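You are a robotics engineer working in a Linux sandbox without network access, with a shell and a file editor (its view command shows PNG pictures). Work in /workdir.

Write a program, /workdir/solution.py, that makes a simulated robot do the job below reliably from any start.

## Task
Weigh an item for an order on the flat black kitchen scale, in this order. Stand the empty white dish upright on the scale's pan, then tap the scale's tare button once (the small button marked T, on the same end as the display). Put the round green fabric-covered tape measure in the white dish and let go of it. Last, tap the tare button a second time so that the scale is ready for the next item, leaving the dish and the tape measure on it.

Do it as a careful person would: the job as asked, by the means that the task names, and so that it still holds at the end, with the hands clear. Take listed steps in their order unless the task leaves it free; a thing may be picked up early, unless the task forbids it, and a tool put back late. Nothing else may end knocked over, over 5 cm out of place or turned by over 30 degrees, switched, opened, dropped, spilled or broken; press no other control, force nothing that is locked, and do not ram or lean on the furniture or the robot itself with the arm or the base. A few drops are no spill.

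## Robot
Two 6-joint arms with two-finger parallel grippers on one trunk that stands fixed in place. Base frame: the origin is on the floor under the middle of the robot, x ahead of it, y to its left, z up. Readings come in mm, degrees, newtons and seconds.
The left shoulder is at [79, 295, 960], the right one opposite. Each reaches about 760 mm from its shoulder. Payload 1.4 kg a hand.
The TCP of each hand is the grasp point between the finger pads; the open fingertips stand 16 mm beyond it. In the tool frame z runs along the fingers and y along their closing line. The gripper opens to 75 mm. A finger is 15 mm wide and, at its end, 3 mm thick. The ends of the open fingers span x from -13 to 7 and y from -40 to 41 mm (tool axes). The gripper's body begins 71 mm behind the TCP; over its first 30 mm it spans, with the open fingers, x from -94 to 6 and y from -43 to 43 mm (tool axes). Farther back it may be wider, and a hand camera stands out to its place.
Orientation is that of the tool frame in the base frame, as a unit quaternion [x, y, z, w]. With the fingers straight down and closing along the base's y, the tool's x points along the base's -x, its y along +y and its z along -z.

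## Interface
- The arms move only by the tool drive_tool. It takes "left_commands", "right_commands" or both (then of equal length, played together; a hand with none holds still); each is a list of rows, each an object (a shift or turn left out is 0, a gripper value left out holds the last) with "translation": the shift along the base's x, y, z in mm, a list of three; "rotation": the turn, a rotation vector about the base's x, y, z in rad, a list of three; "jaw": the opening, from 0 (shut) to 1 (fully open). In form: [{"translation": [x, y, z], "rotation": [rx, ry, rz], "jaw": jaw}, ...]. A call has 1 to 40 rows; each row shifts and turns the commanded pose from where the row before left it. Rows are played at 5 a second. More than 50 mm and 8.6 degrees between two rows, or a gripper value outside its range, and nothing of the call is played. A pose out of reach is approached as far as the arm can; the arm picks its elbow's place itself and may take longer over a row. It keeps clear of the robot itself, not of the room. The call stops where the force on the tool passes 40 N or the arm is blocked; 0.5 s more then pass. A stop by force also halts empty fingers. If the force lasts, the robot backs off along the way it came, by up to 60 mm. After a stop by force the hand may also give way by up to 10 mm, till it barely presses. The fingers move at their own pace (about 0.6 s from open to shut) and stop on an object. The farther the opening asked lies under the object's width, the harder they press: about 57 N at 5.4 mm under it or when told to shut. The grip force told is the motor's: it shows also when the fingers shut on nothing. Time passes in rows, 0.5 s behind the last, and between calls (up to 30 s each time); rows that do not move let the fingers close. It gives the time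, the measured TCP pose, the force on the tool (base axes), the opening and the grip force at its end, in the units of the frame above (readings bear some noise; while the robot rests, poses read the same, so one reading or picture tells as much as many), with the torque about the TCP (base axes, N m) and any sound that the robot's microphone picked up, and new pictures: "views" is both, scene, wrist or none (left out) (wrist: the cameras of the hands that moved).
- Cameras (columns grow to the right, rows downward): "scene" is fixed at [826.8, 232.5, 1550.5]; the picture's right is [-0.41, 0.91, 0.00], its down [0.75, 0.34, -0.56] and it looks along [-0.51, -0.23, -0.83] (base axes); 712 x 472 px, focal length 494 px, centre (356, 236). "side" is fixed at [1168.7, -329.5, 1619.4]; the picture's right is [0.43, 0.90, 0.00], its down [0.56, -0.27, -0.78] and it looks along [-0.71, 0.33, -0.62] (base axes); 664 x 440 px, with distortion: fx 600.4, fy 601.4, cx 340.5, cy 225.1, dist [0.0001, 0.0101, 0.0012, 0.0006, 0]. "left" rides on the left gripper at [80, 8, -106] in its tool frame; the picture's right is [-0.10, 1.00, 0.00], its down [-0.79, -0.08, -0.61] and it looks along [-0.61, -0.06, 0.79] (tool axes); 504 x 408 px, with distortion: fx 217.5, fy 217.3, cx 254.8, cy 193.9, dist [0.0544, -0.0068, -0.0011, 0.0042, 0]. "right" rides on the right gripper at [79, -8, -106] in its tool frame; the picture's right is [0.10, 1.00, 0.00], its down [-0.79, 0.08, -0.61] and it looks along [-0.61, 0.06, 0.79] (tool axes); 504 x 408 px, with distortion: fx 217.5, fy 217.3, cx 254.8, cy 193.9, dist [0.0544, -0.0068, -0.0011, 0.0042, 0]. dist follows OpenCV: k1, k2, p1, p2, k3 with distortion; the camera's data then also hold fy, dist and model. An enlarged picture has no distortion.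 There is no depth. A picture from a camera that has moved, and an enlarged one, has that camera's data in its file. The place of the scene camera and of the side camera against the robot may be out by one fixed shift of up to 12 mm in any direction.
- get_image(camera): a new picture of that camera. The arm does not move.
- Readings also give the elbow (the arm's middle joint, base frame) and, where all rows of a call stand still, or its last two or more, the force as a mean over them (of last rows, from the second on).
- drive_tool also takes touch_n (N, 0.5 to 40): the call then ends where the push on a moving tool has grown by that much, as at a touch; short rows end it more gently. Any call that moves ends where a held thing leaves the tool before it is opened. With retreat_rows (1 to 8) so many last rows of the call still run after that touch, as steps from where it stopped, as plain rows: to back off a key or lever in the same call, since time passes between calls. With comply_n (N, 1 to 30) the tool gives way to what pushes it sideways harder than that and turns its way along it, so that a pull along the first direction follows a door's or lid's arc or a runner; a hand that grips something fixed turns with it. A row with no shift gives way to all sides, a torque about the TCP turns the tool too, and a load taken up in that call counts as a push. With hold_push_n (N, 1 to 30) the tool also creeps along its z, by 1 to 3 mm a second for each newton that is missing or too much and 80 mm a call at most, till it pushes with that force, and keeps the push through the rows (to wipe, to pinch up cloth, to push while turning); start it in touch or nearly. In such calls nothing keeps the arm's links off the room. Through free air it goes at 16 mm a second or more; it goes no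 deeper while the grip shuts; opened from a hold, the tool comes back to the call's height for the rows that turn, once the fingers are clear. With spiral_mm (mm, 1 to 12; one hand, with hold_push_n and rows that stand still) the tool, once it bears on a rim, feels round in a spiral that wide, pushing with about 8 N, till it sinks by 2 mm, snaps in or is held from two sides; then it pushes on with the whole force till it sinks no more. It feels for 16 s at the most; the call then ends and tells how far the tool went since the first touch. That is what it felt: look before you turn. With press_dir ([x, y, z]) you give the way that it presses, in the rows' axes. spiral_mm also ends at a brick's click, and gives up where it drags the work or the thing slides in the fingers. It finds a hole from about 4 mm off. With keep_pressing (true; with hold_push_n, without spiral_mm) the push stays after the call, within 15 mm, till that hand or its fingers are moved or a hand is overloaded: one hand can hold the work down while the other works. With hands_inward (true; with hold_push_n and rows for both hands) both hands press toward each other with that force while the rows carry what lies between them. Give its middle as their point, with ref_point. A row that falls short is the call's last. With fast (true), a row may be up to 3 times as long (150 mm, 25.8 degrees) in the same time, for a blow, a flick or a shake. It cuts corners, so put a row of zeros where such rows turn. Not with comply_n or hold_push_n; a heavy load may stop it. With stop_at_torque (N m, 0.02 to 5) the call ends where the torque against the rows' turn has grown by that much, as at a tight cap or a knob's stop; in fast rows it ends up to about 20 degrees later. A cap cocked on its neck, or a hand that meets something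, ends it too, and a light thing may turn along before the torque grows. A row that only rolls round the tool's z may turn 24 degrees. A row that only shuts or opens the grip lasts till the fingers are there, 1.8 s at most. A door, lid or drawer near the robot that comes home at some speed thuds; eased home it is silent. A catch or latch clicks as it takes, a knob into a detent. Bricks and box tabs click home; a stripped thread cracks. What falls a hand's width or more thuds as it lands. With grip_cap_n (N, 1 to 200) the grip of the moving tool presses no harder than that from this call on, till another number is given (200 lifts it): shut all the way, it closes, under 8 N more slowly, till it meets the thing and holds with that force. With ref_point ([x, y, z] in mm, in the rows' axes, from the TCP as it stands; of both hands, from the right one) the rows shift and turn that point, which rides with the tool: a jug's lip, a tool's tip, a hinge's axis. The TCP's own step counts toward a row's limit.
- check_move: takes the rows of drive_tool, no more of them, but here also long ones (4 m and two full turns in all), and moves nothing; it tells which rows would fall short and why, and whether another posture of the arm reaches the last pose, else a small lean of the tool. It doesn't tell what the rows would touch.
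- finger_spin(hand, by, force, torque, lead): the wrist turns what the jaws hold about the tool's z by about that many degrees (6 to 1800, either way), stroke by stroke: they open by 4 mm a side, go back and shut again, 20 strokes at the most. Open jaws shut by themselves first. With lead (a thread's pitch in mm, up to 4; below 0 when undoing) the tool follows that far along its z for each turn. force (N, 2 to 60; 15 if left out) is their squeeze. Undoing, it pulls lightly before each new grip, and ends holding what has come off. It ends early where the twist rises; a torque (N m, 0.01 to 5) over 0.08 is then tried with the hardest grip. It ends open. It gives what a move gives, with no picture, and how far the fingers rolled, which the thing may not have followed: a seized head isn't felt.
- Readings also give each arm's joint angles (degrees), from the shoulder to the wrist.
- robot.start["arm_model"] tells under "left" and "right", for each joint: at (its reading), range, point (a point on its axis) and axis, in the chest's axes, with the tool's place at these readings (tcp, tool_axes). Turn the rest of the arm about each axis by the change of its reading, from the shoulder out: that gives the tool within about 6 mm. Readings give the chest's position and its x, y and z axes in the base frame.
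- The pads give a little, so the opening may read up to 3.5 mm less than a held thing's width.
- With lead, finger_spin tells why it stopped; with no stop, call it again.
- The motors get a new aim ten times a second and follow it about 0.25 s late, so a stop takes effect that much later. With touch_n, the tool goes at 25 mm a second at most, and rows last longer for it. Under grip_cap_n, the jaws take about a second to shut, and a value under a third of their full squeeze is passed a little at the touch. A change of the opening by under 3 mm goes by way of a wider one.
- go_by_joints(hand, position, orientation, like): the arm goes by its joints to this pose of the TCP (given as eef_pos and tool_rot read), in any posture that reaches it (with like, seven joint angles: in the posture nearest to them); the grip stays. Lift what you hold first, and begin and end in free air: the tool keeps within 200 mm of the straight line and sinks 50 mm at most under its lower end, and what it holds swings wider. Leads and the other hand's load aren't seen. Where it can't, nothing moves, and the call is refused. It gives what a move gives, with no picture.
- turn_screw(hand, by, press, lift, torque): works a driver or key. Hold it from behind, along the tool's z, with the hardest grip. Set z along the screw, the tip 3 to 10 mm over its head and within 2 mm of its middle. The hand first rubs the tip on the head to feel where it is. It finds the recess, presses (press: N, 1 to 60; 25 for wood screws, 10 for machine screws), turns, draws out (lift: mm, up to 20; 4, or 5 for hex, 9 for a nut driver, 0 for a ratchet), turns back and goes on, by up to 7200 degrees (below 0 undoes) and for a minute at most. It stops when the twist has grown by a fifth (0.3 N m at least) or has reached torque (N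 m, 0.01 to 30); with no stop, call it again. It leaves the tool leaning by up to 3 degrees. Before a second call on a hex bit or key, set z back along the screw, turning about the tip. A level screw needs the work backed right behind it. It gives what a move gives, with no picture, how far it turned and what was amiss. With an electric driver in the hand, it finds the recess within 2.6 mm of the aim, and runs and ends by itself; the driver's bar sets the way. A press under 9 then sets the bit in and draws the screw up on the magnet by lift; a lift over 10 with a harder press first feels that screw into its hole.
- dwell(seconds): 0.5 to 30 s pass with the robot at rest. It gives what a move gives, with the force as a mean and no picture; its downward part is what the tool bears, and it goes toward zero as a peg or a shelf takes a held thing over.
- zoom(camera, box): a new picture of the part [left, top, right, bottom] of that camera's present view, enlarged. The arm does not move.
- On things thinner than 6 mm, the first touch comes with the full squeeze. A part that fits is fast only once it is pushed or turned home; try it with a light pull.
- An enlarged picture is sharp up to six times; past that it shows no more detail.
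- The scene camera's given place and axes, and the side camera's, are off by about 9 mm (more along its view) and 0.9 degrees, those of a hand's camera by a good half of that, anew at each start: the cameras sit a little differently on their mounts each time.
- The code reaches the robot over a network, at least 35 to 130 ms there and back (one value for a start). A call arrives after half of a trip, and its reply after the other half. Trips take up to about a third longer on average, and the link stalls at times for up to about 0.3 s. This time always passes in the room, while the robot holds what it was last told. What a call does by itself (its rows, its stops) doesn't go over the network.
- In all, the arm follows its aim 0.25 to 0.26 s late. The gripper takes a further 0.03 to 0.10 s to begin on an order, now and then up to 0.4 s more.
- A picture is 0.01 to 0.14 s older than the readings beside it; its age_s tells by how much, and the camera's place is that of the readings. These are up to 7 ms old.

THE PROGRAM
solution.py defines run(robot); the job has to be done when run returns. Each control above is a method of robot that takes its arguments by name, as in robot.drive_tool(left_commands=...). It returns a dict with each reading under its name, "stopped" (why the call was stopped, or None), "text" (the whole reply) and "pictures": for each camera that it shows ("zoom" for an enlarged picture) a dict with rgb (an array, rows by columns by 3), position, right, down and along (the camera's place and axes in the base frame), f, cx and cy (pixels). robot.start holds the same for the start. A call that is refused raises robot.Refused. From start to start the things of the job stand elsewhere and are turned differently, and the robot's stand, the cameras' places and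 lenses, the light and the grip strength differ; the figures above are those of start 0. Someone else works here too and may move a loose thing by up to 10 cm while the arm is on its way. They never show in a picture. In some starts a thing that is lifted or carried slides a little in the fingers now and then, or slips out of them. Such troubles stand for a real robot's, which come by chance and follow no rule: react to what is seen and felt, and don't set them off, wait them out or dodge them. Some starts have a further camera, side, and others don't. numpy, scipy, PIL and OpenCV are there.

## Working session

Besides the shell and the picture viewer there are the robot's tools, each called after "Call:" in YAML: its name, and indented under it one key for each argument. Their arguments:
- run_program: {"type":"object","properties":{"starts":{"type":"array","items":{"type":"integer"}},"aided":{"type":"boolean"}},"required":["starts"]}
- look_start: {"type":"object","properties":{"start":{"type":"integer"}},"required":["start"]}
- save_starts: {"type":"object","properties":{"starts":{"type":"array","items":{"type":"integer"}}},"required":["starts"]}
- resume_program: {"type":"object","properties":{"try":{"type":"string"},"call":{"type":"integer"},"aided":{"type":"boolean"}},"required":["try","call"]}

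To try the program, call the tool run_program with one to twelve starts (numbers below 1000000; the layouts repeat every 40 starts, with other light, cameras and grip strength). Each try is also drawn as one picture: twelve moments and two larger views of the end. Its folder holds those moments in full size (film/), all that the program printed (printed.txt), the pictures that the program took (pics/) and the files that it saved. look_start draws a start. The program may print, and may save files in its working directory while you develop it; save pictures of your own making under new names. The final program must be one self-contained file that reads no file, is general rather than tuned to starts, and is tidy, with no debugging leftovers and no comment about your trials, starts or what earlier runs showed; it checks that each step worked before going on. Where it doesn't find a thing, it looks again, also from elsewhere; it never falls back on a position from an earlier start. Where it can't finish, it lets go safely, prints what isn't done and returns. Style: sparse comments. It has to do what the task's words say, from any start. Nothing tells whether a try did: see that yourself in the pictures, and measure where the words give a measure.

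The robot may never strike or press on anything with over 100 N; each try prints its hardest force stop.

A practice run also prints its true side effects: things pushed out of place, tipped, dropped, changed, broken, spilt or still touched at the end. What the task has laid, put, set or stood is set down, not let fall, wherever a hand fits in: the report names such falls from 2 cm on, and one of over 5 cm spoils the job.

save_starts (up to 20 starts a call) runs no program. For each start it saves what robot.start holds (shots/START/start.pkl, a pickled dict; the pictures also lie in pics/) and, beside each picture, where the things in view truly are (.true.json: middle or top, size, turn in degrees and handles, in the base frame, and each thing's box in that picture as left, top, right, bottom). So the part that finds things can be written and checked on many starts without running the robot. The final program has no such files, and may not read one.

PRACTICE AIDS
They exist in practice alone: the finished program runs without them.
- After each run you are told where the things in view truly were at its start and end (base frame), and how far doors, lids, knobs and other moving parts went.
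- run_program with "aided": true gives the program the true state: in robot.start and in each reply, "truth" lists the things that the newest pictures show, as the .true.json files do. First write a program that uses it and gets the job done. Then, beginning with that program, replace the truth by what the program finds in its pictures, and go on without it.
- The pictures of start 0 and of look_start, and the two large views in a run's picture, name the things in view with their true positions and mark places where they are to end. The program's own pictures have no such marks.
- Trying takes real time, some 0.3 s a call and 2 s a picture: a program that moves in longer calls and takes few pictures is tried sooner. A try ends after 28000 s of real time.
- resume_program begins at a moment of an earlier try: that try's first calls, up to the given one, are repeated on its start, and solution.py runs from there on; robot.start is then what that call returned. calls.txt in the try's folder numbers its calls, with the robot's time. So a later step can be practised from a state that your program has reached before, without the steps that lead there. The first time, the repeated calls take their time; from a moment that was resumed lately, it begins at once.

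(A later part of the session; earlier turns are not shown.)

```bash
cd /workdir; ls; ls dev runs; cat dev/build.sh; cat dev/p1.py
```

```text
__pycache__
dev
pics
runs
shots
solution.py
start0
tmp
dev:
build.sh
calib.py
cam.py
fit0.py
hook.py
kin.py
p1.py
p2.py
p3.py
p4.py
show.py
tools.py

runs:
002_start13
003_start0
003_start5
004_start3
005_start0
cd /workdir; cat dev/p1.py dev/p2.py dev/p3.py dev/p4.py > solution.py
if [ "$1" != final ]; then cat dev/hook.py >> solution.py; fi
python3 -m py_compile solution.py
"""Dish on the scale, tare, tape measure into the dish, tare again. Lengths are in mm."""
import cv2
import numpy as np
from scipy.ndimage import map_coordinates
from scipy.spatial.transform import Rotation

SCALE_SIZE = (170, 220, 18)
DISPLAY_SIZE = (60.6, 24.5)
DISPLAY = np.array([0, -86.3, 0.8])
BUTTON = np.array([55, -86.3, 3.0])
BUTTON_RADIUS = 8.8
PAN = np.array([0, 18, 0.0])
DISH_RADIUS, DISH_HEIGHT, DISH_SLOPE = 41, 25, 30
FLOOR_RADIUS, FLOOR_HEIGHT = 28.1, 4
DISH_PROFILE = [(28.5, 0), (42, 23), (DISH_RADIUS, DISH_HEIGHT)]
TAPE_RADIUS, TAPE_HALF, TAB_REACH = 30, 12, 45
TAPE_PROFILE = [(r, s * z) for r, z in [(30, 4), (28, 8), (23, 11), (10, 12)] for s in (-1, 1)]
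VASE_LIP_RADIUS, VASE_HEIGHT = 10, 55

# Sections of a finger in the tool frame: z, least x, greatest x, inner y, outer y.
FINGER = np.array([[12.5, -6, 6.5, 0, 3], [-3.5, -19.5, 6.5, 0, 5.7], [-20, -33, 6.5, 0.7, 9.5],
                   [-42, -56, 6.5, 1.5, 19], [-58, -94, 6.5, 2.5, 29], [-75, -94, 6.5, 3, 33]])
UP = np.array([0, 0, 1.0])


def unit(v):
    return v / np.linalg.norm(v, axis=-1, keepdims=True)


def rot(vector):
    return Rotation.from_rotvec(vector).as_matrix()


def yaw(degrees):
    return rot(UP * np.radians(degrees))


def heading(degrees):
    return yaw(degrees)[:, 0]


def bearing(v):
    return np.degrees(np.arctan2(v[1], v[0]))


def attitude(azimuth, lean, roll=0):
    """Fingers down, rolled about themselves, then swung up by lean toward azimuth."""
    return yaw(azimuth) @ rot([0, -np.radians(lean), 0]) @ yaw(roll) @ np.diag([-1.0, 1, -1])


class Pose:
    def __init__(self, p=(0, 0, 0), R=np.eye(3)):
        self.p, self.R = np.array(p, float), R

    def __call__(self, points):
        return np.asarray(points, float) @ self.R.T + self.p

    def __mul__(self, other):
        return Pose(self(other.p), self.R @ other.R)

    def __add__(self, shift):
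        return Pose(self.p + shift, self.R)

    def __sub__(self, other):
        return np.r_[self.p - other.p, Rotation.from_matrix(self.R @ other.R.T).as_rotvec()]

    def inverse(self):
        return Pose(-self.p @ self.R, self.R.T)

    def nudged(self, twist):
        return Pose(self.p + twist[:3], rot(twist[3:]) @ self.R)

    @property
    def tilt(self):
        return np.degrees(np.arccos(np.clip(self.R[2, 2], -1, 1)))


# Shapes give their visible edges, as rows of a point and a tangent, for an eye in their frame.

def ring(radius, centre, count):
    a = np.arange(count) * 2 * np.pi / count
    out = np.c_[np.cos(a), np.sin(a), 0 * a]
    return np.c_[centre + radius * out, np.cross(UP, out)]


def along(corners, count):
    corners = np.asarray(corners, float)
    sides = np.diff(corners, axis=0)
    ends = np.r_[0, np.cumsum(np.linalg.norm(sides, axis=1))]
    at = (np.arange(count) + 0.5) * ends[-1] / count
    side = np.searchsorted(ends, at) - 1
    tangents = unit(sides[side])
    return np.c_[corners[side] + (at - ends[side])[:, None] * tangents, tangents]


def rectangle(width, length, radius=0.01):
    out = ring(1, 0, 64)[1::2, :3]
    corners = np.sign(out) * [width / 2 - radius, length / 2 - radius, 0] + radius * out
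    return np.vstack([corners, corners[0]])


def lathe(profile):
    return np.vstack([ring(r, z * UP, 72)[:, :3] for r, z in profile])


def outline(body, eye, count):
    ahead = unit(body.mean(0) - eye)
    across = np.linalg.svd(ahead[None])[2][1:]
    flat = (body - eye) @ across.T / ((body - eye) @ ahead)[:, None]
    hull = cv2.convexHull(np.float32(1000 * flat), returnPoints=False)[:, 0]
    return along(body[np.r_[hull, hull[0]]], count)


def scale_edges(eye):
    plate = rectangle(*SCALE_SIZE[:2], 20.5)
    button = lathe([(BUTTON_RADIUS, -0.5), (BUTTON_RADIUS, -3)]) + BUTTON
    return np.vstack([outline(np.vstack([plate - 0.7 * UP, plate - 5 * UP]), eye, 90),
                      along(rectangle(*DISPLAY_SIZE) + DISPLAY, 44), outline(button, eye, 16)])


def dish_edges(eye):
    edges = [outline(lathe(DISH_PROFILE), eye, 72)]
    if eye[2] - DISH_HEIGHT > 0.15 * np.linalg.norm(eye):
        floor = ring(FLOOR_RADIUS, FLOOR_HEIGHT * UP, 40)
        sight = eye - floor[:, :3]
        at_rim = floor[:, :2] + sight[:, :2] * (DISH_HEIGHT - FLOOR_HEIGHT) / sight[:, 2:]
        edges += [ring(DISH_RADIUS, DISH_HEIGHT * UP, 24), floor[np.hypot(*at_rim.T) < DISH_RADIUS - 3]]
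    return np.vstack(edges)


def tape_edges(eye):
    return outline(lathe(TAPE_PROFILE), eye, 80)


def fingertip_edges(width):
    z, low, high, inner, outer = FINGER[:2].T
    line = np.vstack([np.c_[high, outer, z][::-1], [high[0], 0, z[0]], np.c_[low, inner, z]])
    return np.vstack([along((line + [0, width / 2, 0]) * [1, s, 1], 40) for s in (-1, 1)])


def block(xs, ys, zs):
    return np.array([[x, y, z] for x in xs for y in ys for z in zs], float)


def hand_parts(width):
    """Convex pieces of the fingers and of the gripper's body."""
    parts = [block((-94, 6), (-43, 43), (-71, -95))]
    for side in (-1, 1):
        cuts = [block(f[1:3], side * (width / 2 + f[3:]), f[:1]) for f in FINGER]
        parts += [np.vstack(pair) for pair in zip(cuts, cuts[1:])]
    return parts


def blur(image, sigma):
    return cv2.GaussianBlur(image, (0, 0), sigma).reshape(image.shape)


def disc(radius):
    return cv2.getStructuringElement(cv2.MORPH_ELLIPSE, (2 * int(round(radius)) + 1,) * 2)


def shades(rgb, px_per_mm=None):
    return np.log(np.float32(rgb) + 25)


def teal(rgb):
    r, g, b = np.moveaxis(blur(np.float32(rgb), 0.7) + 6, -1, 0)
    green = np.clip(((g - r) / (g + r) - 0.1) / 0.12, 0, 1)
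    return green * np.clip(((b - r) / np.maximum(g - r, 1) - 0.25) / 0.15, 0, 1)


def fabric(rgb, px_per_mm):
    """The green cover as one patch, without its flowers and its pull tab."""
    mask = cv2.morphologyEx(teal(rgb), cv2.MORPH_CLOSE, disc(2 * px_per_mm))
    return 0.3 * cv2.morphologyEx(mask, cv2.MORPH_OPEN, disc(6 * px_per_mm))[..., None]


def edge_field(layers, sigma):
    """Direction of the edge at each pixel, as a complex number of twice its angle."""
    smooth = blur(layers, sigma)
    slope = sigma * (np.gradient(smooth, axis=1) + 1j * np.gradient(smooth, axis=0))
    square = (slope ** 2).mean(2)
    parts = blur(np.float32(np.dstack([square.real, square.imag, (abs(slope) ** 2).mean(2)])), sigma)
    return (parts[..., 0] + 1j * parts[..., 1]) / (parts[..., 2] + 0.012 ** 2)


class View:
    def __init__(self, picture):
        self.rgb = np.asarray(picture["rgb"])
        self.size = np.array(self.rgb.shape[1::-1])
        axes = np.column_stack([picture[k] for k in ("right", "down", "along")])
        self.pose = Pose(picture["position"], Rotation.from_matrix(axes).as_matrix())
        self.f = np.array([picture["f"], picture.get("fy", picture["f"])], float)
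        self.centre = np.array([picture["cx"], picture["cy"]]) - 0.5
        self.dist = picture.get("dist", np.zeros(5))
        self.open = np.ones(self.rgb.shape[:2], np.uint8)

    def pixels(self, points):
        """Pixels of points that are given in the camera's frame."""
        x, y = np.moveaxis(points[..., :2] / np.maximum(points[..., 2:], 1), -1, 0)
        k1, k2, p1, p2, k3 = self.dist
        r = np.minimum(x * x + y * y, 4)
        gain = 1 + r * (k1 + r * (k2 + r * k3)) + np.clip(2 * (p1 * y + p2 * x), -0.1, 0.1)
        return np.stack([x * gain + p2 * r, y * gain + p1 * r], -1) * self.f + self.centre

    def cover(self, parts):
        for part in parts:
            hull = cv2.convexHull(np.int32(np.clip(self.pixels(part), -9999, 9999)))
            cv2.fillConvexPoly(self.open, hull, 0)
        self.open = cv2.erode(self.open, disc(0.012 * self.f[0]))

    def shows(self, pixels):
        x, y = np.moveaxis(np.clip(np.rint(pixels), 0, self.size - 1).astype(int), -1, 0)
        return (self.open[y, x] > 0) & ((pixels > 2) & (pixels < self.size - 3)).all(-1)

    def sample(self, points):
        """Colours at a grid of points of the base frame, and which of them are in sight."""
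        pixels = np.float32(np.clip(self.pixels(self.pose.inverse()(points)), -9999, 9999))
        rgb = cv2.remap(self.rgb, pixels, None, cv2.INTER_LINEAR, borderMode=cv2.BORDER_REPLICATE)
        return rgb, self.shows(pixels)

    def trace(self, edges, pose):
        """Pixels of a shape's edges, their normals and how they move with the shape's pose."""
        rows = edges(pose.inverse().p)
        at = self.pixels(pose(rows[:, :3]))
        tangents = unit(self.pixels(pose(rows[:, :3] + 0.01 * rows[:, 3:])) - at + 1e-12)
        steps = np.repeat([1e-2, 1e-4], 3)
        moved = [self.pixels(pose.nudged(step)(rows[:, :3])) - at for step in np.diag(steps)]
        return at, tangents[:, ::-1] * [1, -1], np.stack(moved, -1) / steps

    def match(self, edges, paint, expected, spread):
        """Fit a shape near its expected pose in the camera's frame.

        Gives the pose, the picture's information on it and the share of edges that agree.
        """
        random = np.random.default_rng(0)
        root, weight = np.linalg.cholesky(spread), np.linalg.inv(spread)
        layers = paint(self.rgb, self.f[0] / max(expected.p[2], 60))
        pose, swarm = expected, 1.5 * random.normal(size=(12000, 6)) @ root.T
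        for sigma in (4, 2.5, 1.5, 1):
            field = np.pad(edge_field(layers, sigma) * self.open, 1)
            at, normals, motion = self.trace(edges, pose)
            wanted = (normals[:, 0] - 1j * normals[:, 1]) ** 2
            for _ in range(5):
                pixels = at + np.tensordot(swarm - (pose - expected), motion, (1, 2)) + 1.5
                x, y = np.moveaxis(np.clip(pixels, 0, self.size + 1).astype(int), -1, 0)
                score = (field[y, x] @ wanted).real / len(at) - 0.003 * (swarm @ weight * swarm).sum(1)
                best = swarm[np.argsort(-score)[:60]]
                a, b, c = best[random.integers(60, size=(3, 1000))]
                jitter = 0.01 * sigma * random.normal(size=a.shape) @ root.T
                swarm = np.vstack([best, a + random.random((1000, 1)) ** 2 * (b - c + 3 * jitter)])
            pose = expected.nudged(swarm[0])
        smooth = blur(np.float32(self.rgb) + 25, 0.8)
        for reach in (4, 3, 2.5, 2.5):
            at, normals, motion = self.trace(edges, pose)
            seen = self.shows(at)
            offset, sharp = nearest_edges(smooth, at, normals, reach)
            rows, step = np.einsum("ni,nij->nj", normals, motion), np.zeros(6)
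            for _ in range(4):
                trust = (seen & sharp) / (1 + (2 * (offset - rows @ step) / reach) ** 2) ** 2 / 2
                information = rows.T @ (rows * trust[:, None])
                step = np.linalg.solve(information + weight,
                                       rows.T @ (trust * offset) - weight @ (pose - expected))
            pose = pose.nudged(step)
        agree = seen & sharp & (abs(offset - rows @ step) < 1.5)
        return pose, information, agree.sum() / max(seen.sum(), 0.5 * len(seen))


def nearest_edges(layers, at, normals, reach):
    """How far along each normal the strongest edge lies, and whether it is a clear one."""
    across = np.arange(-reach - 1, reach + 1.01, 0.25)
    tangents = normals[:, ::-1] * [1, -1]
    grid = (at[:, None, None] + across[:, None, None] * normals[:, None, None]
            + np.arange(-4, 5, 2)[:, None] * tangents[:, None, None])
    values = np.stack([map_coordinates(layer, [grid[..., 1], grid[..., 0]], order=1, mode="nearest")
                       for layer in np.moveaxis(layers, -1, 0)], -1)
    rise = (values[:, 8:] - values[:, :-8]) / values.mean((1, 2), keepdims=True)
    strength = np.sqrt((rise.mean(2) ** 2).mean(-1))
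    peak, index = strength.argmax(1), np.arange(len(at))
    noise = rise.std(2).mean(-1)[index, peak]
    sharp = (strength[index, peak] > 0.015 + 1.5 * noise) & (peak > 0) & (peak < strength.shape[1] - 1)
    return across[4:-4][peak], sharp
```

```bash
cd /workdir; cat dev/p2.py dev/p3.py
```

```text
def floor_grid(centre, half, step):
    x, y = (np.arange(-h, h + step / 2, step) for h in half)
    return np.stack(np.broadcast_arrays(x, y[:, None], 0.0), -1) + centre


def correlate(image, kernel):
    return cv2.filter2D(np.float32(image), -1, np.float32(kernel), borderType=cv2.BORDER_CONSTANT)


def mean_within(image, radius):
    return correlate(image, disc(radius) / disc(radius).sum())


def edge_votes(field, rows, step):
    spots = np.rint(rows[:, :2] / step).astype(int)
    half = abs(spots).max()
    kernel = np.zeros((2 * half + 1,) * 2, complex)
    np.add.at(kernel, tuple((spots + half).T[::-1]), (rows[:, 4] - 1j * rows[:, 3]) ** 2 / len(rows))
    return correlate(field.real, kernel.real) + correlate(field.imag, kernel.imag)


def scale_map(rgb, seen, step):
    field = edge_field(shades(rgb), 1.2) * seen
    rows, turns = scale_edges(1000 * UP), np.arange(0, 360, 4)
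    votes = np.array([edge_votes(field, (rows.reshape(-1, 3) @ yaw(t).T).reshape(-1, 6), step)
                      for t in turns])
    return votes.max(0), turns[votes.argmax(0)]


def dish_map(rgb, seen, step):
    layers = blur(shades(rgb), 0.8)
    votes = edge_votes(edge_field(layers, 0.7) * seen, ring(DISH_RADIUS + 1, 0, 60), step)
    light = layers.mean(2)
    tint = layers - light[..., None]
    bright = seen & (light > np.median(light[seen]))
    colour = np.linalg.norm(tint - np.median(tint[bright], axis=0), axis=2)
    inside = 0.8 * DISH_RADIUS / step
    level = mean_within(light, inside)
    uneven = np.sqrt(abs(mean_within(light ** 2, inside) - level ** 2))
    dark = np.maximum(np.median(light[bright]) - level - 0.5, 0)
    return votes - 1.5 * mean_within(colour, inside) - uneven - dark, 0 * votes


def tape_map(rgb, seen, step):
    green = teal(rgb) * seen
    core, wide = mean_within(green, TAPE_RADIUS / step), mean_within(green, 2 * TAPE_RADIUS / step)
    return 1.5 * core - 2 * wide, 0 * core


SHAPES = {"scale": (scale_edges, shades, scale_map),
          "dish": (dish_edges, shades, dish_map),
          "tape": (tape_edges, fabric, tape_map)}


def candidates(view, name, height, count=2):
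    """Likely places of a thing, best first, from a plan of the work area at the given height."""
    step = 3
    grid = floor_grid([480, 50, height], (400, 500), step)
    rgb, seen = view.sample(grid)
    if seen.mean() < 0.02:
        return []
    score, turns = SHAPES[name][2](rgb, seen, step)
    found = []
    for _ in range(count):
        best = np.unravel_index(score.argmax(), score.shape)
        if score[best] > 0.12:
            found.append((score[best], Pose(grid[best], yaw(turns[best]))))
        score[np.linalg.norm(grid - grid[best], axis=2) < 50] = 0
    return found


class Belief:
    """Kalman filter over the errors of joints and cameras and the places of things."""

    def __init__(self):
        self.slots, self.mean, self.spread = {}, np.zeros(0), np.zeros((0, 0))

    def __getitem__(self, name):
        return self.mean[self.slots[name]]

    def reset(self, name, sigma):
        if name not in self.slots:
            self.slots[name] = np.arange(6) + len(self.mean)
            self.mean, self.spread = np.pad(self.mean, (0, 6)), np.pad(self.spread, (0, 6))
        slot = self.slots[name]
        self.mean[slot] = self.spread[slot] = self.spread[:, slot] = 0
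        self.loosen(name, sigma)

    def loosen(self, name, sigma):
        self.spread[self.slots[name], self.slots[name]] += np.square(sigma)

    def expect(self, measure):
        """The pose that measure gives now, its spread and how it depends on the state."""
        pose, mean, slopes = measure(), self.mean, []
        for step in 1e-5 * np.eye(len(mean)):
            self.mean = mean + step
            slopes.append((measure() - pose) / 1e-5)
        self.mean, slopes = mean, np.transpose(slopes)
        return pose, slopes @ self.spread @ slopes.T + np.diag(sigmas(0.5, 0.3) ** 2), slopes

    def learn(self, slopes, spread, change, information):
        gain = self.spread @ slopes.T @ np.linalg.inv(spread)
        left = np.linalg.inv(np.linalg.inv(spread) + information)
        self.mean = self.mean + gain @ change
        self.spread = self.spread - gain @ (spread - left) @ gain.T
        self.spread = (self.spread + self.spread.T) / 2


def sigmas(mm, degrees):
    return np.r_[np.broadcast_to(mm, 3), np.radians(np.broadcast_to(degrees, 3))]


class Trouble(Exception):
    """A step did not work out."""


class Arm:
    # How far each joint trails its command through friction, and how far off its reading may be.
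    TRAIL = np.radians([0.22, 0.7, 0.35, 0.3, 0.25, 0.3])
    OFFSET = np.radians([0.8, 0.8, 0.8, 2, 2, 2.5])

    def __init__(self, robot, name, belief):
        self.robot, self.name, self.belief = robot, name, belief
        model = robot.start["arm_model"][name]
        chest = Pose(robot.start["chest position"], np.transpose(robot.start["chest axes"]))
        self.used = np.linalg.norm(model["axis"], axis=1) > 0.5
        self.home = np.radians(model["at"])[self.used]
        self.limits = np.radians(model["range"])[self.used].T
        self.points = chest(model["point"])[self.used]
        self.axes = unit(np.array(model["axis"])[self.used] @ chest.R.T)
        axes = Rotation.from_matrix(np.transpose(model["tool_axes"])).as_matrix()
        self.tool = chest * Pose(model["tcp"], axes)
        self.read(robot.start)
        self.aim = self.joints
        belief.reset(name + " joints", self.OFFSET)

    def read(self, reply):
        joints = np.radians(reply[self.name + "_joint angles"])[self.used]
        pose, slopes = self.forward(joints)
        self.joints = joints + np.linalg.pinv(slopes[:3]) @ (reply[self.name + "_eef_pos"] - pose.p)
        self.width = reply[self.name + "_width"]

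    def forward(self, joints):
        link, points, axes = Pose(), [], []
        for point, axis, turn in zip(self.points, self.axes, rot(self.axes * (joints - self.home)[:, None])):
            points.append(link(point))
            axes.append(link.R @ axis)
            link = link * Pose(point - turn @ point, turn)
        pose = link * self.tool
        return pose, np.vstack([np.cross(axes, pose.p - points).T, np.transpose(axes)])

    @property
    def posture(self):
        return self.joints + self.belief[self.name + " joints"]

    @property
    def pose(self):
        return self.forward(self.posture)[0]

    def facing(self, point):
        return bearing(point - self.points[0])

    def solve(self, pose, joints=None):
        joints = self.home if joints is None else joints
        scale = np.repeat([1, 200], 3)
        for _ in range(30):
            now, slopes = self.forward(joints)
            error, slopes = scale * (pose - now), scale[:, None] * slopes
            if np.linalg.norm(error) < 0.1:
                return joints
            step = np.linalg.solve(slopes.T @ slopes + 10 * np.eye(6), slopes.T @ error)
            joints = np.clip(joints + step / max(1, 2 * abs(step).max()), *self.limits + [[0.04], [-0.04]])
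        return None

    def leeway(self, *poses):
        """Degrees that the joints keep from their ends, and the elbow from being straight."""
        least, joints = 90, None
        for pose in poses:
            joints = self.solve(pose, joints)
            if joints is None:
                return -90
            least = min(least, np.degrees(abs(joints - self.limits).min()), np.degrees(joints[2]) - 30)
        return least

    def move(self, *poses, pace=25, straight=True):
        """Go through the poses, by straight lines or else by the joints."""
        postures, start = [self.posture], self.pose
        for pose in poses:
            way = pose - start
            count = 1 + int(max(np.linalg.norm(way[:3]) / 30, np.linalg.norm(way[3:]) / 0.2)) * straight
            for k in range(count):
                postures.append(self.solve(start.nudged(way * (k + 1) / count), postures[-1]))
                if postures[-1] is None:
                    raise Trouble(f"a pose is out of the {self.name} arm's reach")
            start = pose
        self.play(self.aims(postures[1:], pace))

    def aims(self, postures, pace):
        """Commands that run ahead of each joint by what friction holds it back."""
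        joints, aims = self.joints, []
        lead = np.clip(self.aim - joints, -2.5 * self.TRAIL, 2.5 * self.TRAIL)
        for posture in postures:
            goal = posture - self.belief[self.name + " joints"]
            way = self.forward(goal)[0] - self.forward(joints)[0]
            count = 1 + int(max(np.linalg.norm(way[:3]) / pace, abs(goal - joints).max() / 0.11))
            step = (goal - joints) / count
            for _ in range(count):
                behind = lead * np.sign(step) < self.TRAIL
                share = np.minimum(abs(step) / np.where(behind, 0.7 * self.TRAIL, 0.1), 1)
                lead = lead + share * (np.sign(step) * self.TRAIL - lead)
                joints = joints + step
                aims.append(np.clip(joints + lead, *self.limits + [[0.02], [-0.02]]))
        return aims

    def rows(self, aims):
        poses, rows = [self.forward(aim)[0] for aim in [self.aim, *aims]], []
        for before, after in zip(poses, poses[1:]):
            way = after - before
            count = 1 + int(max(np.linalg.norm(way[:3]) / 48, np.linalg.norm(way[3:]) / 0.145))
            rows += [{"translation": (way[:3] / count).tolist(), "rotation": (way[3:] / count).tolist()}] * count
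        return rows

    def play(self, aims):
        rows, before = self.rows(aims), self.joints
        self.aim = aims[-1]
        try:
            for first in range(0, len(rows), 40):
                self.send(rows[first:first + 40])
        finally:
            moved = abs(self.joints - before)
            self.belief.loosen(self.name + " joints",
                               self.OFFSET * (0.15 * np.tanh(moved / 0.03) + 0.3 * np.tanh(moved.sum())))

    def send(self, rows, **options):
        reply = self.robot.drive_tool(**{self.name + "_commands": rows}, **options)
        self.read(reply)
        if reply["stopped"]:
            self.aim = self.joints
            raise Trouble(f"the {self.name} arm was stopped: {reply['stopped']}")

    def settle(self, pose, within=1.2, tries=6):
        for _ in range(tries):
            if np.linalg.norm(pose.p - self.pose.p) < within:
                break
            self.move(pose, pace=8)

    def jaw(self, width, **options):
        self.send([{"jaw": float(np.clip(width / 75, 0, 1))}], **options)
```

```bash
cd /workdir; cat dev/p4.py; cat dev/hook.py; cat dev/show.py
```

```text
def holding(attitude, grip, point):
    """The tool's pose that brings a point of the tool to a point of the room."""
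    return Pose(point - attitude @ np.asarray(grip, float), attitude)


class Job:
    def __init__(self, robot):
        self.robot, self.belief = robot, Belief()
        self.arms = {name: Arm(robot, name, self.belief) for name in ("left", "right")}
        self.lenses = {name: View(picture) for name, picture in robot.start["pictures"].items()}
        self.fixed = [name for name in ("scene", "side") if name in self.lenses]
        self.frames = {}
        self.attach("table", None, Pose(760 * UP), sigmas([0, 0, 15], 0))
        for name in self.fixed:
            self.attach(name, None, self.lenses[name].pose, sigmas(9, 0.7))
        for name, arm in self.arms.items():
            self.attach(name, arm, self.lenses[name].pose, sigmas(4, 0.35))

    # Frames ride on the room, on the table or on a hand.

    def origin(self, parent):
        return Pose() if parent is None else parent.pose if isinstance(parent, Arm) else self.pose(parent)

    def attach(self, name, parent, pose, sigma):
        self.frames[name] = parent, self.origin(parent).inverse() * pose
        self.belief.reset(name, sigma)

    def pose(self, name):
        parent, offset = self.frames[name]
        return self.origin(parent) * offset.nudged(self.belief[name])

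    @property
    def table(self):
        return self.pose("table").p[2]

    # Seeing

    def picture(self, camera, points=None):
        """A new view, enlarged to the given points of the base frame; None if they are out of sight."""
        lens, eye = self.lenses[camera], self.pose(camera)
        if points is None:
            view = View(self.robot.get_image(camera=camera)["pictures"][camera])
        else:
            pixels = lens.pixels(eye.inverse()(points))
            if lens.shows(pixels).mean() < 0.25:
                return None
            low, high = np.clip([pixels.min(0), pixels.max(0)], 0, lens.size)
            half = np.maximum((high - low) / 2, lens.size / 10)
            box = np.clip([(low + high) / 2 - half, (low + high) / 2 + half], 0, lens.size)
            view = View(self.robot.zoom(camera=camera, box=box.ravel().tolist())["pictures"]["zoom"])
        view.pose = eye
        view.cover([(eye.inverse() * arm.pose)(part) for name, arm in self.arms.items()
                    if camera in (name, *self.fixed) for part in hand_parts(arm.width)])
        return view

    def measure(self, view, edges, paint, relative, least):
        expected, spread, slopes = self.belief.expect(relative)
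        pose, information, agreement = view.match(edges, paint, expected, spread)
        if agreement >= least:
            self.belief.learn(slopes, spread, pose - expected, information)
        return agreement >= least

    def see(self, camera, name, least=0.55):
        """Look at a thing where it is believed to be and learn from it; False if it isn't there."""
        edges, paint, _ = SHAPES[name]
        pose, eye = self.pose(name), self.pose(camera)
        points = pose(edges(pose.inverse()(eye.p))[:, :3])
        margin = 30 * ring(1, 0, 4)[:, :3] @ eye.R.T
        view = self.picture(camera, (points[:, None] + margin).reshape(-1, 3))
        return view is not None and self.measure(
            view, edges, paint, lambda: self.pose(camera).inverse() * self.pose(name), least)

    def see_fingers(self, arm):
        """Find how the hand's camera sits, from the tips of the open fingers."""
        edges = fingertip_edges(arm.width)
        view = self.picture(arm.name, arm.pose(block((-20, 15), (-55, 55), (0, 25))))
        view.open[:] = 1
        return self.measure(view, lambda eye: edges, shades,
                            lambda: self.pose(arm.name).inverse() * arm.pose, 0.65)

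    def suppose(self, name, pose):
        """Take a thing to be about there, standing on what lies under it."""
        if name == "dish":
            pose = Pose([*pose.p[:2], self.ground(pose.p)])
        spread = {"scale": sigmas([15, 15, 0], [0, 0, 3]), "dish": sigmas([15, 15, 0.5], [0.5, 0.5, 0]),
                  "tape": sigmas([15, 15, 10], [3, 3, 0])}
        self.attach(name, "table", pose, spread[name])

    def ground(self, points, margin=0):
        over = (abs(self.pose("scale").inverse()(points)[..., :2]) < np.divide(SCALE_SIZE[:2], 2) + margin).all(-1)
        return self.table + SCALE_SIZE[2] * over

    def search(self, name, cameras):
        height = {"scale": SCALE_SIZE[2], "dish": DISH_HEIGHT + 5, "tape": 2 * TAPE_HALF}[name]
        for camera in cameras:
            for _, pose in candidates(self.picture(camera), name, self.table + height, 3):
                self.suppose(name, pose)
                if self.see(camera, name, 0.62):
                    return True
        return False

    def find(self, name):
        if self.search(name, [*self.fixed, *self.arms]):
            return
        for arm in self.arms.values():
            for turn in (45, 20):
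                self.park(arm, turn)
                if self.search(name, [arm.name, *self.fixed]):
                    return
            self.park(arm)
        raise Trouble(f"the {name} is nowhere to be seen")

    def watch(self, arm, name):
        """Look at a loose thing from the hand, allowing for it to have been nudged."""
        self.belief.loosen(name, sigmas([2, 2, 0], 0))
        if not self.see(arm.name, name):
            self.belief.loosen(name, sigmas([12, 12, 0], 0))
            if not self.see(arm.name, name, 0.62):
                raise Trouble(f"the {name} is not where it was")

    # Moving

    def park(self, arm, turn=0):
        azimuth = -np.sign(arm.points[0, 1]) * turn
        place = arm.points[0] + 280 * heading(azimuth)
        arm.move(Pose([*place[:2], self.table + 210], attitude(azimuth, 15)), pace=40, straight=False)

    # The dish

    def rim_pose(self, foot, azimuth, roll):
        rim = foot - (DISH_RADIUS + 0.5) * heading(azimuth) + DISH_HEIGHT * UP
        return holding(attitude(azimuth, DISH_SLOPE, roll), [-2, 0, -1], rim)

    def plan_dish(self):
        foot, pan = self.pose("dish").p, self.pose("scale")(PAN)

        def best(arm, place, roll):
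            options = []
            for turn in range(-180, 180, 15):
                azimuth = arm.facing(place) + turn
                pose = self.rim_pose(place, azimuth, roll)
                leeway = arm.leeway(pose, pose * Pose([0, 0, -90]))
                options.append((min(leeway, 20) - abs(turn) / 20, azimuth))
            return max(options)

        plans = []
        for arm in sorted(self.arms.values(), key=lambda a: np.linalg.norm(a.points[0] - foot)):
            for roll in (-90, 90):
                (take, azimuth), (put, goal) = best(arm, foot, roll), best(arm, pan, roll)
                plans.append((min(take, put) - roll / 60, arm, roll, azimuth, goal))
            plan = max(plans, key=lambda p: p[0])
            if plan[0] > 0:
                return plan[1:]
        raise Trouble("the dish is out of reach")

    def place_dish(self):
        arm, roll, azimuth, goal = self.plan_dish()

        def grasp(back):
            return self.rim_pose(self.pose("dish").p, azimuth, roll) * Pose([0, 0, -back])

        arm.jaw(24)
        arm.move(grasp(90), pace=35, straight=False)
        self.see(arm.name, "scale")
        self.watch(arm, "dish")
        arm.move(grasp(32), pace=15)
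        self.watch(arm, "dish")
        arm.settle(grasp(22), 2)
        self.watch(arm, "dish")
        arm.settle(grasp(0), 1.5)
        self.watch(arm, "dish")
        arm.settle(grasp(0), 1.5)
        arm.jaw(0)
        self.attach("dish", arm, self.pose("dish"), sigmas(4, 5))
        arm.move(arm.pose + 36 * UP, pace=10)
        self.see(arm.name, "dish")

        def over_pan(height):
            foot = self.pose("scale")(PAN) + height * UP
            return self.levelled(arm, "dish", attitude(goal, DISH_SLOPE, roll), foot)

        arm.move(over_pan(18))
        self.belief.loosen("dish", sigmas(2, 3))
        self.see(arm.name, "dish")
        self.see(arm.name, "scale", 0.45)
        arm.settle(over_pan(6), 2)
        self.see(arm.name, "scale", 0.45)
        arm.settle(over_pan(-1.5), 1, 3)
        arm.jaw(18)
        self.attach("dish", "table", Pose([*self.pose("dish").p[:2], self.table + SCALE_SIZE[2]]),
                    sigmas([4, 4, 0.5], [0.5, 0.5, 0]))
        arm.move(arm.pose * Pose([0, 0, -60]), pace=10)
        self.see(arm.name, "scale", 0.45)
        self.see(arm.name, "dish")
        self.park(arm)

    def levelled(self, arm, name, attitude, point):
        """The tool's pose near an attitude that holds a thing level at a point."""
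        held = arm.pose.inverse() * self.pose(name)
        return holding(rot(np.cross(attitude @ held.R[:, 2], UP)) @ attitude, held.p, point)

    # The tare button

    def tare(self):
        button = self.pose("scale")(BUTTON)
        arm = min(self.arms.values(), key=lambda a: np.linalg.norm(a.points[0] - button))
        azimuth = arm.facing(button)

        def above(height, lean):
            return holding(attitude(azimuth, lean), [4.5, 0, 13], self.pose("scale")(BUTTON) + height * UP)

        lean = next(lean for lean in range(10, 55, 5) if arm.leeway(above(-30, lean), above(90, lean)) > 20)
        arm.jaw(0)
        arm.move(above(80, lean), pace=35, straight=False)
        self.see(arm.name, "scale", 0.45)
        arm.move(above(25, lean), pace=15)
        self.see(arm.name, "scale", 0.45)
        arm.settle(above(10, lean))
        self.see(arm.name, "scale", 0.45)
        for h in (6, 4, 2, 0, -2, -4, -8):
            arm.move(above(h, lean), pace=6)
            self.see(arm.name, "scale", 0.45)
        arm.move(above(40, lean), pace=15)
        self.see(arm.name, "scale", 0.45)
        self.park(arm)

    # The tape measure

    def place_tape(self):
        arm, azimuth, lean = self.arms["left"], -55, 53

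        def grasp(back, height):
            middle = self.pose("tape").p - back * heading(azimuth) + height * UP
            return holding(attitude(azimuth, lean), [-0.5, 0, 8], middle)

        arm.jaw(75)
        arm.move(grasp(90, 70), pace=35, straight=False)
        self.watch(arm, "tape")
        arm.move(grasp(60, 25), pace=15)
        self.watch(arm, "tape")
        arm.settle(grasp(40, 8), 2)
        self.watch(arm, "tape")
        arm.settle(grasp(22, 2), 1.5)
        self.watch(arm, "tape")
        arm.settle(grasp(0, 0), 1.5)
        self.watch(arm, "tape")
        arm.settle(grasp(0, 0), 1.5)
        self.watch(arm, "tape")
        for c in self.fixed: self.picture(c, self.pose("tape")(block((-70, 70), (-70, 70), (-20, 110))))
        arm.jaw(0)
        self.attach("tape", arm, self.pose("tape"), sigmas(3, 4))
        start = arm.pose
        arm.move(start + 14 * UP - 5 * heading(azimuth), start + 14 * UP - 60 * heading(azimuth), pace=10)
        self.see(arm.name, "tape")
        goal = arm.facing(self.pose("dish").p)

        def over_dish(back, height):
            middle = self.pose("dish").p - back * heading(goal) + (height + TAPE_HALF) * UP
            return holding(attitude(goal, lean), (arm.pose.inverse() * self.pose("tape")).p, middle)

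        arm.move(arm.pose + 130 * heading(azimuth - 90) + 5 * UP, over_dish(90, 30))
        self.belief.loosen("tape", sigmas(2, 3))
        self.see(arm.name, "tape")
        self.see(arm.name, "dish")
        arm.move(over_dish(70, 48), over_dish(0, 48), pace=15)
        self.see(arm.name, "scale", 0.45)
        self.see(arm.name, "dish")
        arm.settle(over_dish(0, 32))
        self.see(arm.name, "dish")
        arm.settle(over_dish(0, 16), 1, 4)
        self.see(arm.name, "dish")
        for c in self.fixed: self.picture(c, self.pose("tape")(block((-60, 60), (-60, 60), (-20, 40))))
        arm.jaw(arm.width + 7)
        self.see(arm.name, "dish")
        self.attach("tape", "table", self.pose("tape") + -10 * UP, sigmas(5, [8, 8, 0]))
        arm.move(arm.pose + 50 * UP, pace=10)
        self.see(arm.name, "tape")
        self.park(arm)
        for c in self.fixed: self.see(c, "tape")

    def run(self):
        for arm in self.arms.values():
            self.park(arm)
            self.see_fingers(arm)
        self.find("scale")
        for camera in self.fixed[1:]:
            self.see(camera, "scale")
        self.find("dish")
        self.place_dish()
        self.tare()
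        self.find("tape")
        self.place_tape()


def run(robot):
    Job(robot).run()


import pickle, time as _time
np.set_printoptions(precision=1, suppress=True, linewidth=200)
_LOG = []; _CTX = {}
_match, _measure, _see, _run, _move, _picture = View.match, Job.measure, Job.see, run, Arm.move, Job.picture
def _f(v): return '[' + ' '.join('%.1f' % x for x in v) + ']'
def _match2(self, edges, paint, expected, spread, *a, **k):
    t = _time.process_time()
    r = _match(self, edges, paint, expected, spread, *a, **k)
    d = r[0] - expected
    tag = _CTX.pop('tag', 'fingers')
    print('  #%d %s q=%.2f d=%s sd=%s chi=%.0f t=%.1f' % (len(_LOG), tag, r[2], _f(d * [1, 1, 1, 57, 57, 57]), _f(np.sqrt(np.diag(spread))[:3]), d @ np.linalg.inv(spread) @ d, _time.process_time() - t))
    _LOG.append(dict(tag=tag, view={k: (v if k != 'pose' else (v.p, v.R)) for k, v in self.__dict__.items()}, expected=(expected.p, expected.R), spread=spread, pose=(r[0].p, r[0].R), q=r[2], at=self.trace(edges, r[0])[0]))
    return r
def _see2(self, camera, name, *a, **k):
    _CTX['tag'] = camera + ' ' + name; _CTX['job'] = self
    r = _see(self, camera, name, *a, **k)
    _CTX.pop('tag', None)
    if 'scale' in self.frames:
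        S = self.pose('scale').inverse(); p = self.pose(name)
        print('     ->', r, name, _f(p.p), 'tilt %.0f' % p.tilt, 'onscale', _f(S(p.p)), 'table %.1f' % self.table, ('tip on scale ' + _f(S(self.arms[camera].pose([6.5, 0, 12.5]))) + ' in tool ' + _f(self.arms[camera].pose.inverse()(p.p))) if camera in self.arms else '')
    return r
def _move2(self, *poses, **k):
    try: return _move(self, *poses, **k)
    finally: print('     move', self.name, _f(poses[-1].p), 'err', _f(self.pose.p - poses[-1].p), 'lead', _f(np.degrees(self.aim - self.joints)), 'q', np.degrees(self.joints).astype(int).tolist())
View.match, Job.see, Arm.move = _match2, _see2, _move2
class _Robot:
    def __init__(self, robot): self.r = robot; self.start = robot.start; self.Refused = robot.Refused; self.n = 0; self.last = {}
    def __getattr__(self, name):
        def call(**k):
            self.n += 1
            r = getattr(self.r, name)(**k)
            if name == 'drive_tool':
                h = 'left' if 'left_commands' in k else 'right'
                extra = [l for l in r['text'].split('\n') if not l.startswith(('left_', 'right_', 'clock', 'chest', 'left joints', 'right joints'))]
                print('c%d t=%.1f %s rows=%d w=%.1f g=%.0f F=%s' % (self.n, r['clock'], h, len(k[h + '_commands']), r[h + '_width'], r[h + '_grasp_force'], _f(r[h + '_ft_force'])), r['stopped'] or '', extra or '')
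            for t in r.get('truth') or []:
                if any(w in t['name'] for w in ('dish', 'tape', 'tare', 'vase', 'spool')) or t['name'] == 'kitchen scale':
                    v = (t['centre'], t.get('tilt'), t.get('yaw'), t.get('now'))
                    if self.last.get(t['name']) != v and 'rewind' not in t['name']: print('   TRUE', t['name'], *v)
                    self.last[t['name']] = v
            return r
        return call
def run(robot):
    try: _run(_Robot(robot))
    except Exception:
        import traceback; print(traceback.format_exc())
    finally:
        pickle.dump(_LOG, open('log.pkl', 'wb'))
        j = _CTX.get('job')
        if j: print('state', {k: _f(j.belief[k] * (57.3 if 'joints' in k else np.array([1, 1, 1, 57, 57, 57]))) for k in ('left joints', 'right joints', 'left', 'right')})
        print(' ' * 3000)
# show.py RUN cols size idx...   (idx: number, a-b, or text in tag)
from tools import *
run=glob.glob(f'/workdir/runs/{sys.argv[1]}')[0];L=pickle.load(open(run+'/log.pkl','rb'));cols,size=int(sys.argv[2]),int(sys.argv[3]);ids=[]
for a in sys.argv[4:]:
    if a.isdigit(): ids.append(int(a))
    elif a[0].isdigit(): x,y=a.split('-');ids+=range(int(x),min(len(L),int(y)+1))
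    else: ids+=[i for i,l in enumerate(L) if a in l['tag']]
ims=[]
for i in ids:
    l=L[i];im=l['view']['rgb'].copy();m=l['view']['open']
    im[cv2.morphologyEx(m,cv2.MORPH_GRADIENT,np.ones((2,2)))>0]=(0,0,255)
    k=size/im.shape[1];im=cv2.resize(im,None,fx=k,fy=k,interpolation=cv2.INTER_AREA)
    im=np.pad(im,((0,int(size*.82)-im.shape[0]),(0,0),(0,0)))
    for p in np.clip((l['at']+.5)*k-.5,-999,9999): cv2.circle(im,(int(p[0]*16),int(p[1]*16)),14,(255,0,0),-1,cv2.LINE_AA,4)
    lab='%d %s %.2f'%(i,l['tag'],l['q']);cv2.putText(im,lab,(3,14),0,.45,(0,0,0),3);cv2.putText(im,lab,(3,14),0,.45,(255,255,0),1);ims.append(im)
sheet(ims,cols)
```

```bash
cd /workdir/dev; cat tools.py; python3 show.py 005_start0 3 500 0 1 28-31
```

```text
import sys,pickle,json,glob,time
sys.path.insert(0,'/workdir/dev')
import numpy as np,cv2
from PIL import Image
np.set_printoptions(precision=1,suppress=True,linewidth=200)
def draw(v,edges,pose,label='',size=480,crop=True):
    at,n,_=v.trace(edges,pose)
    lo,hi=np.clip(at.min(0)-15,0,v.size),np.clip(at.max(0)+15,0,v.size)
    if not crop or (hi-lo).min()<20: lo,hi=np.zeros(2),v.size
    c=(lo+hi)/2;h=(hi-lo).max()/2;k=size/2/h
    M=np.array([[k,0,size/2-k*c[0]],[0,k,size/2-k*c[1]]])
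    src=v.rgb.copy();src[v.open==0,2]=120
    im=cv2.warpAffine(src,M,(size,size),flags=cv2.INTER_CUBIC)
    for p in np.clip((at-c)*k+size/2,-999,9999): cv2.circle(im,(int(p[0]*16),int(p[1]*16)),18,(255,0,0),-1,cv2.LINE_AA,4)
    cv2.putText(im,label,(3,14),0,.45,(0,0,0),3);cv2.putText(im,label,(3,14),0,.45,(255,255,0),1)
    return im
def sheet(ims,cols,path='/workdir/tmp/a.png'):
    ims=list(ims)+[0*ims[0]]*(-len(ims)%cols)
    Image.fromarray(np.vstack([np.hstack(ims[i:i+cols]) for i in range(0,len(ims),cols)])).save(path)
def truth(s):
    T={}
    for f in sorted(glob.glob(f'/workdir/shots/{s}/pics/*.true.json')):
        for t in json.load(open(f))['things']: T.setdefault(t['name'],t)
    return T
```

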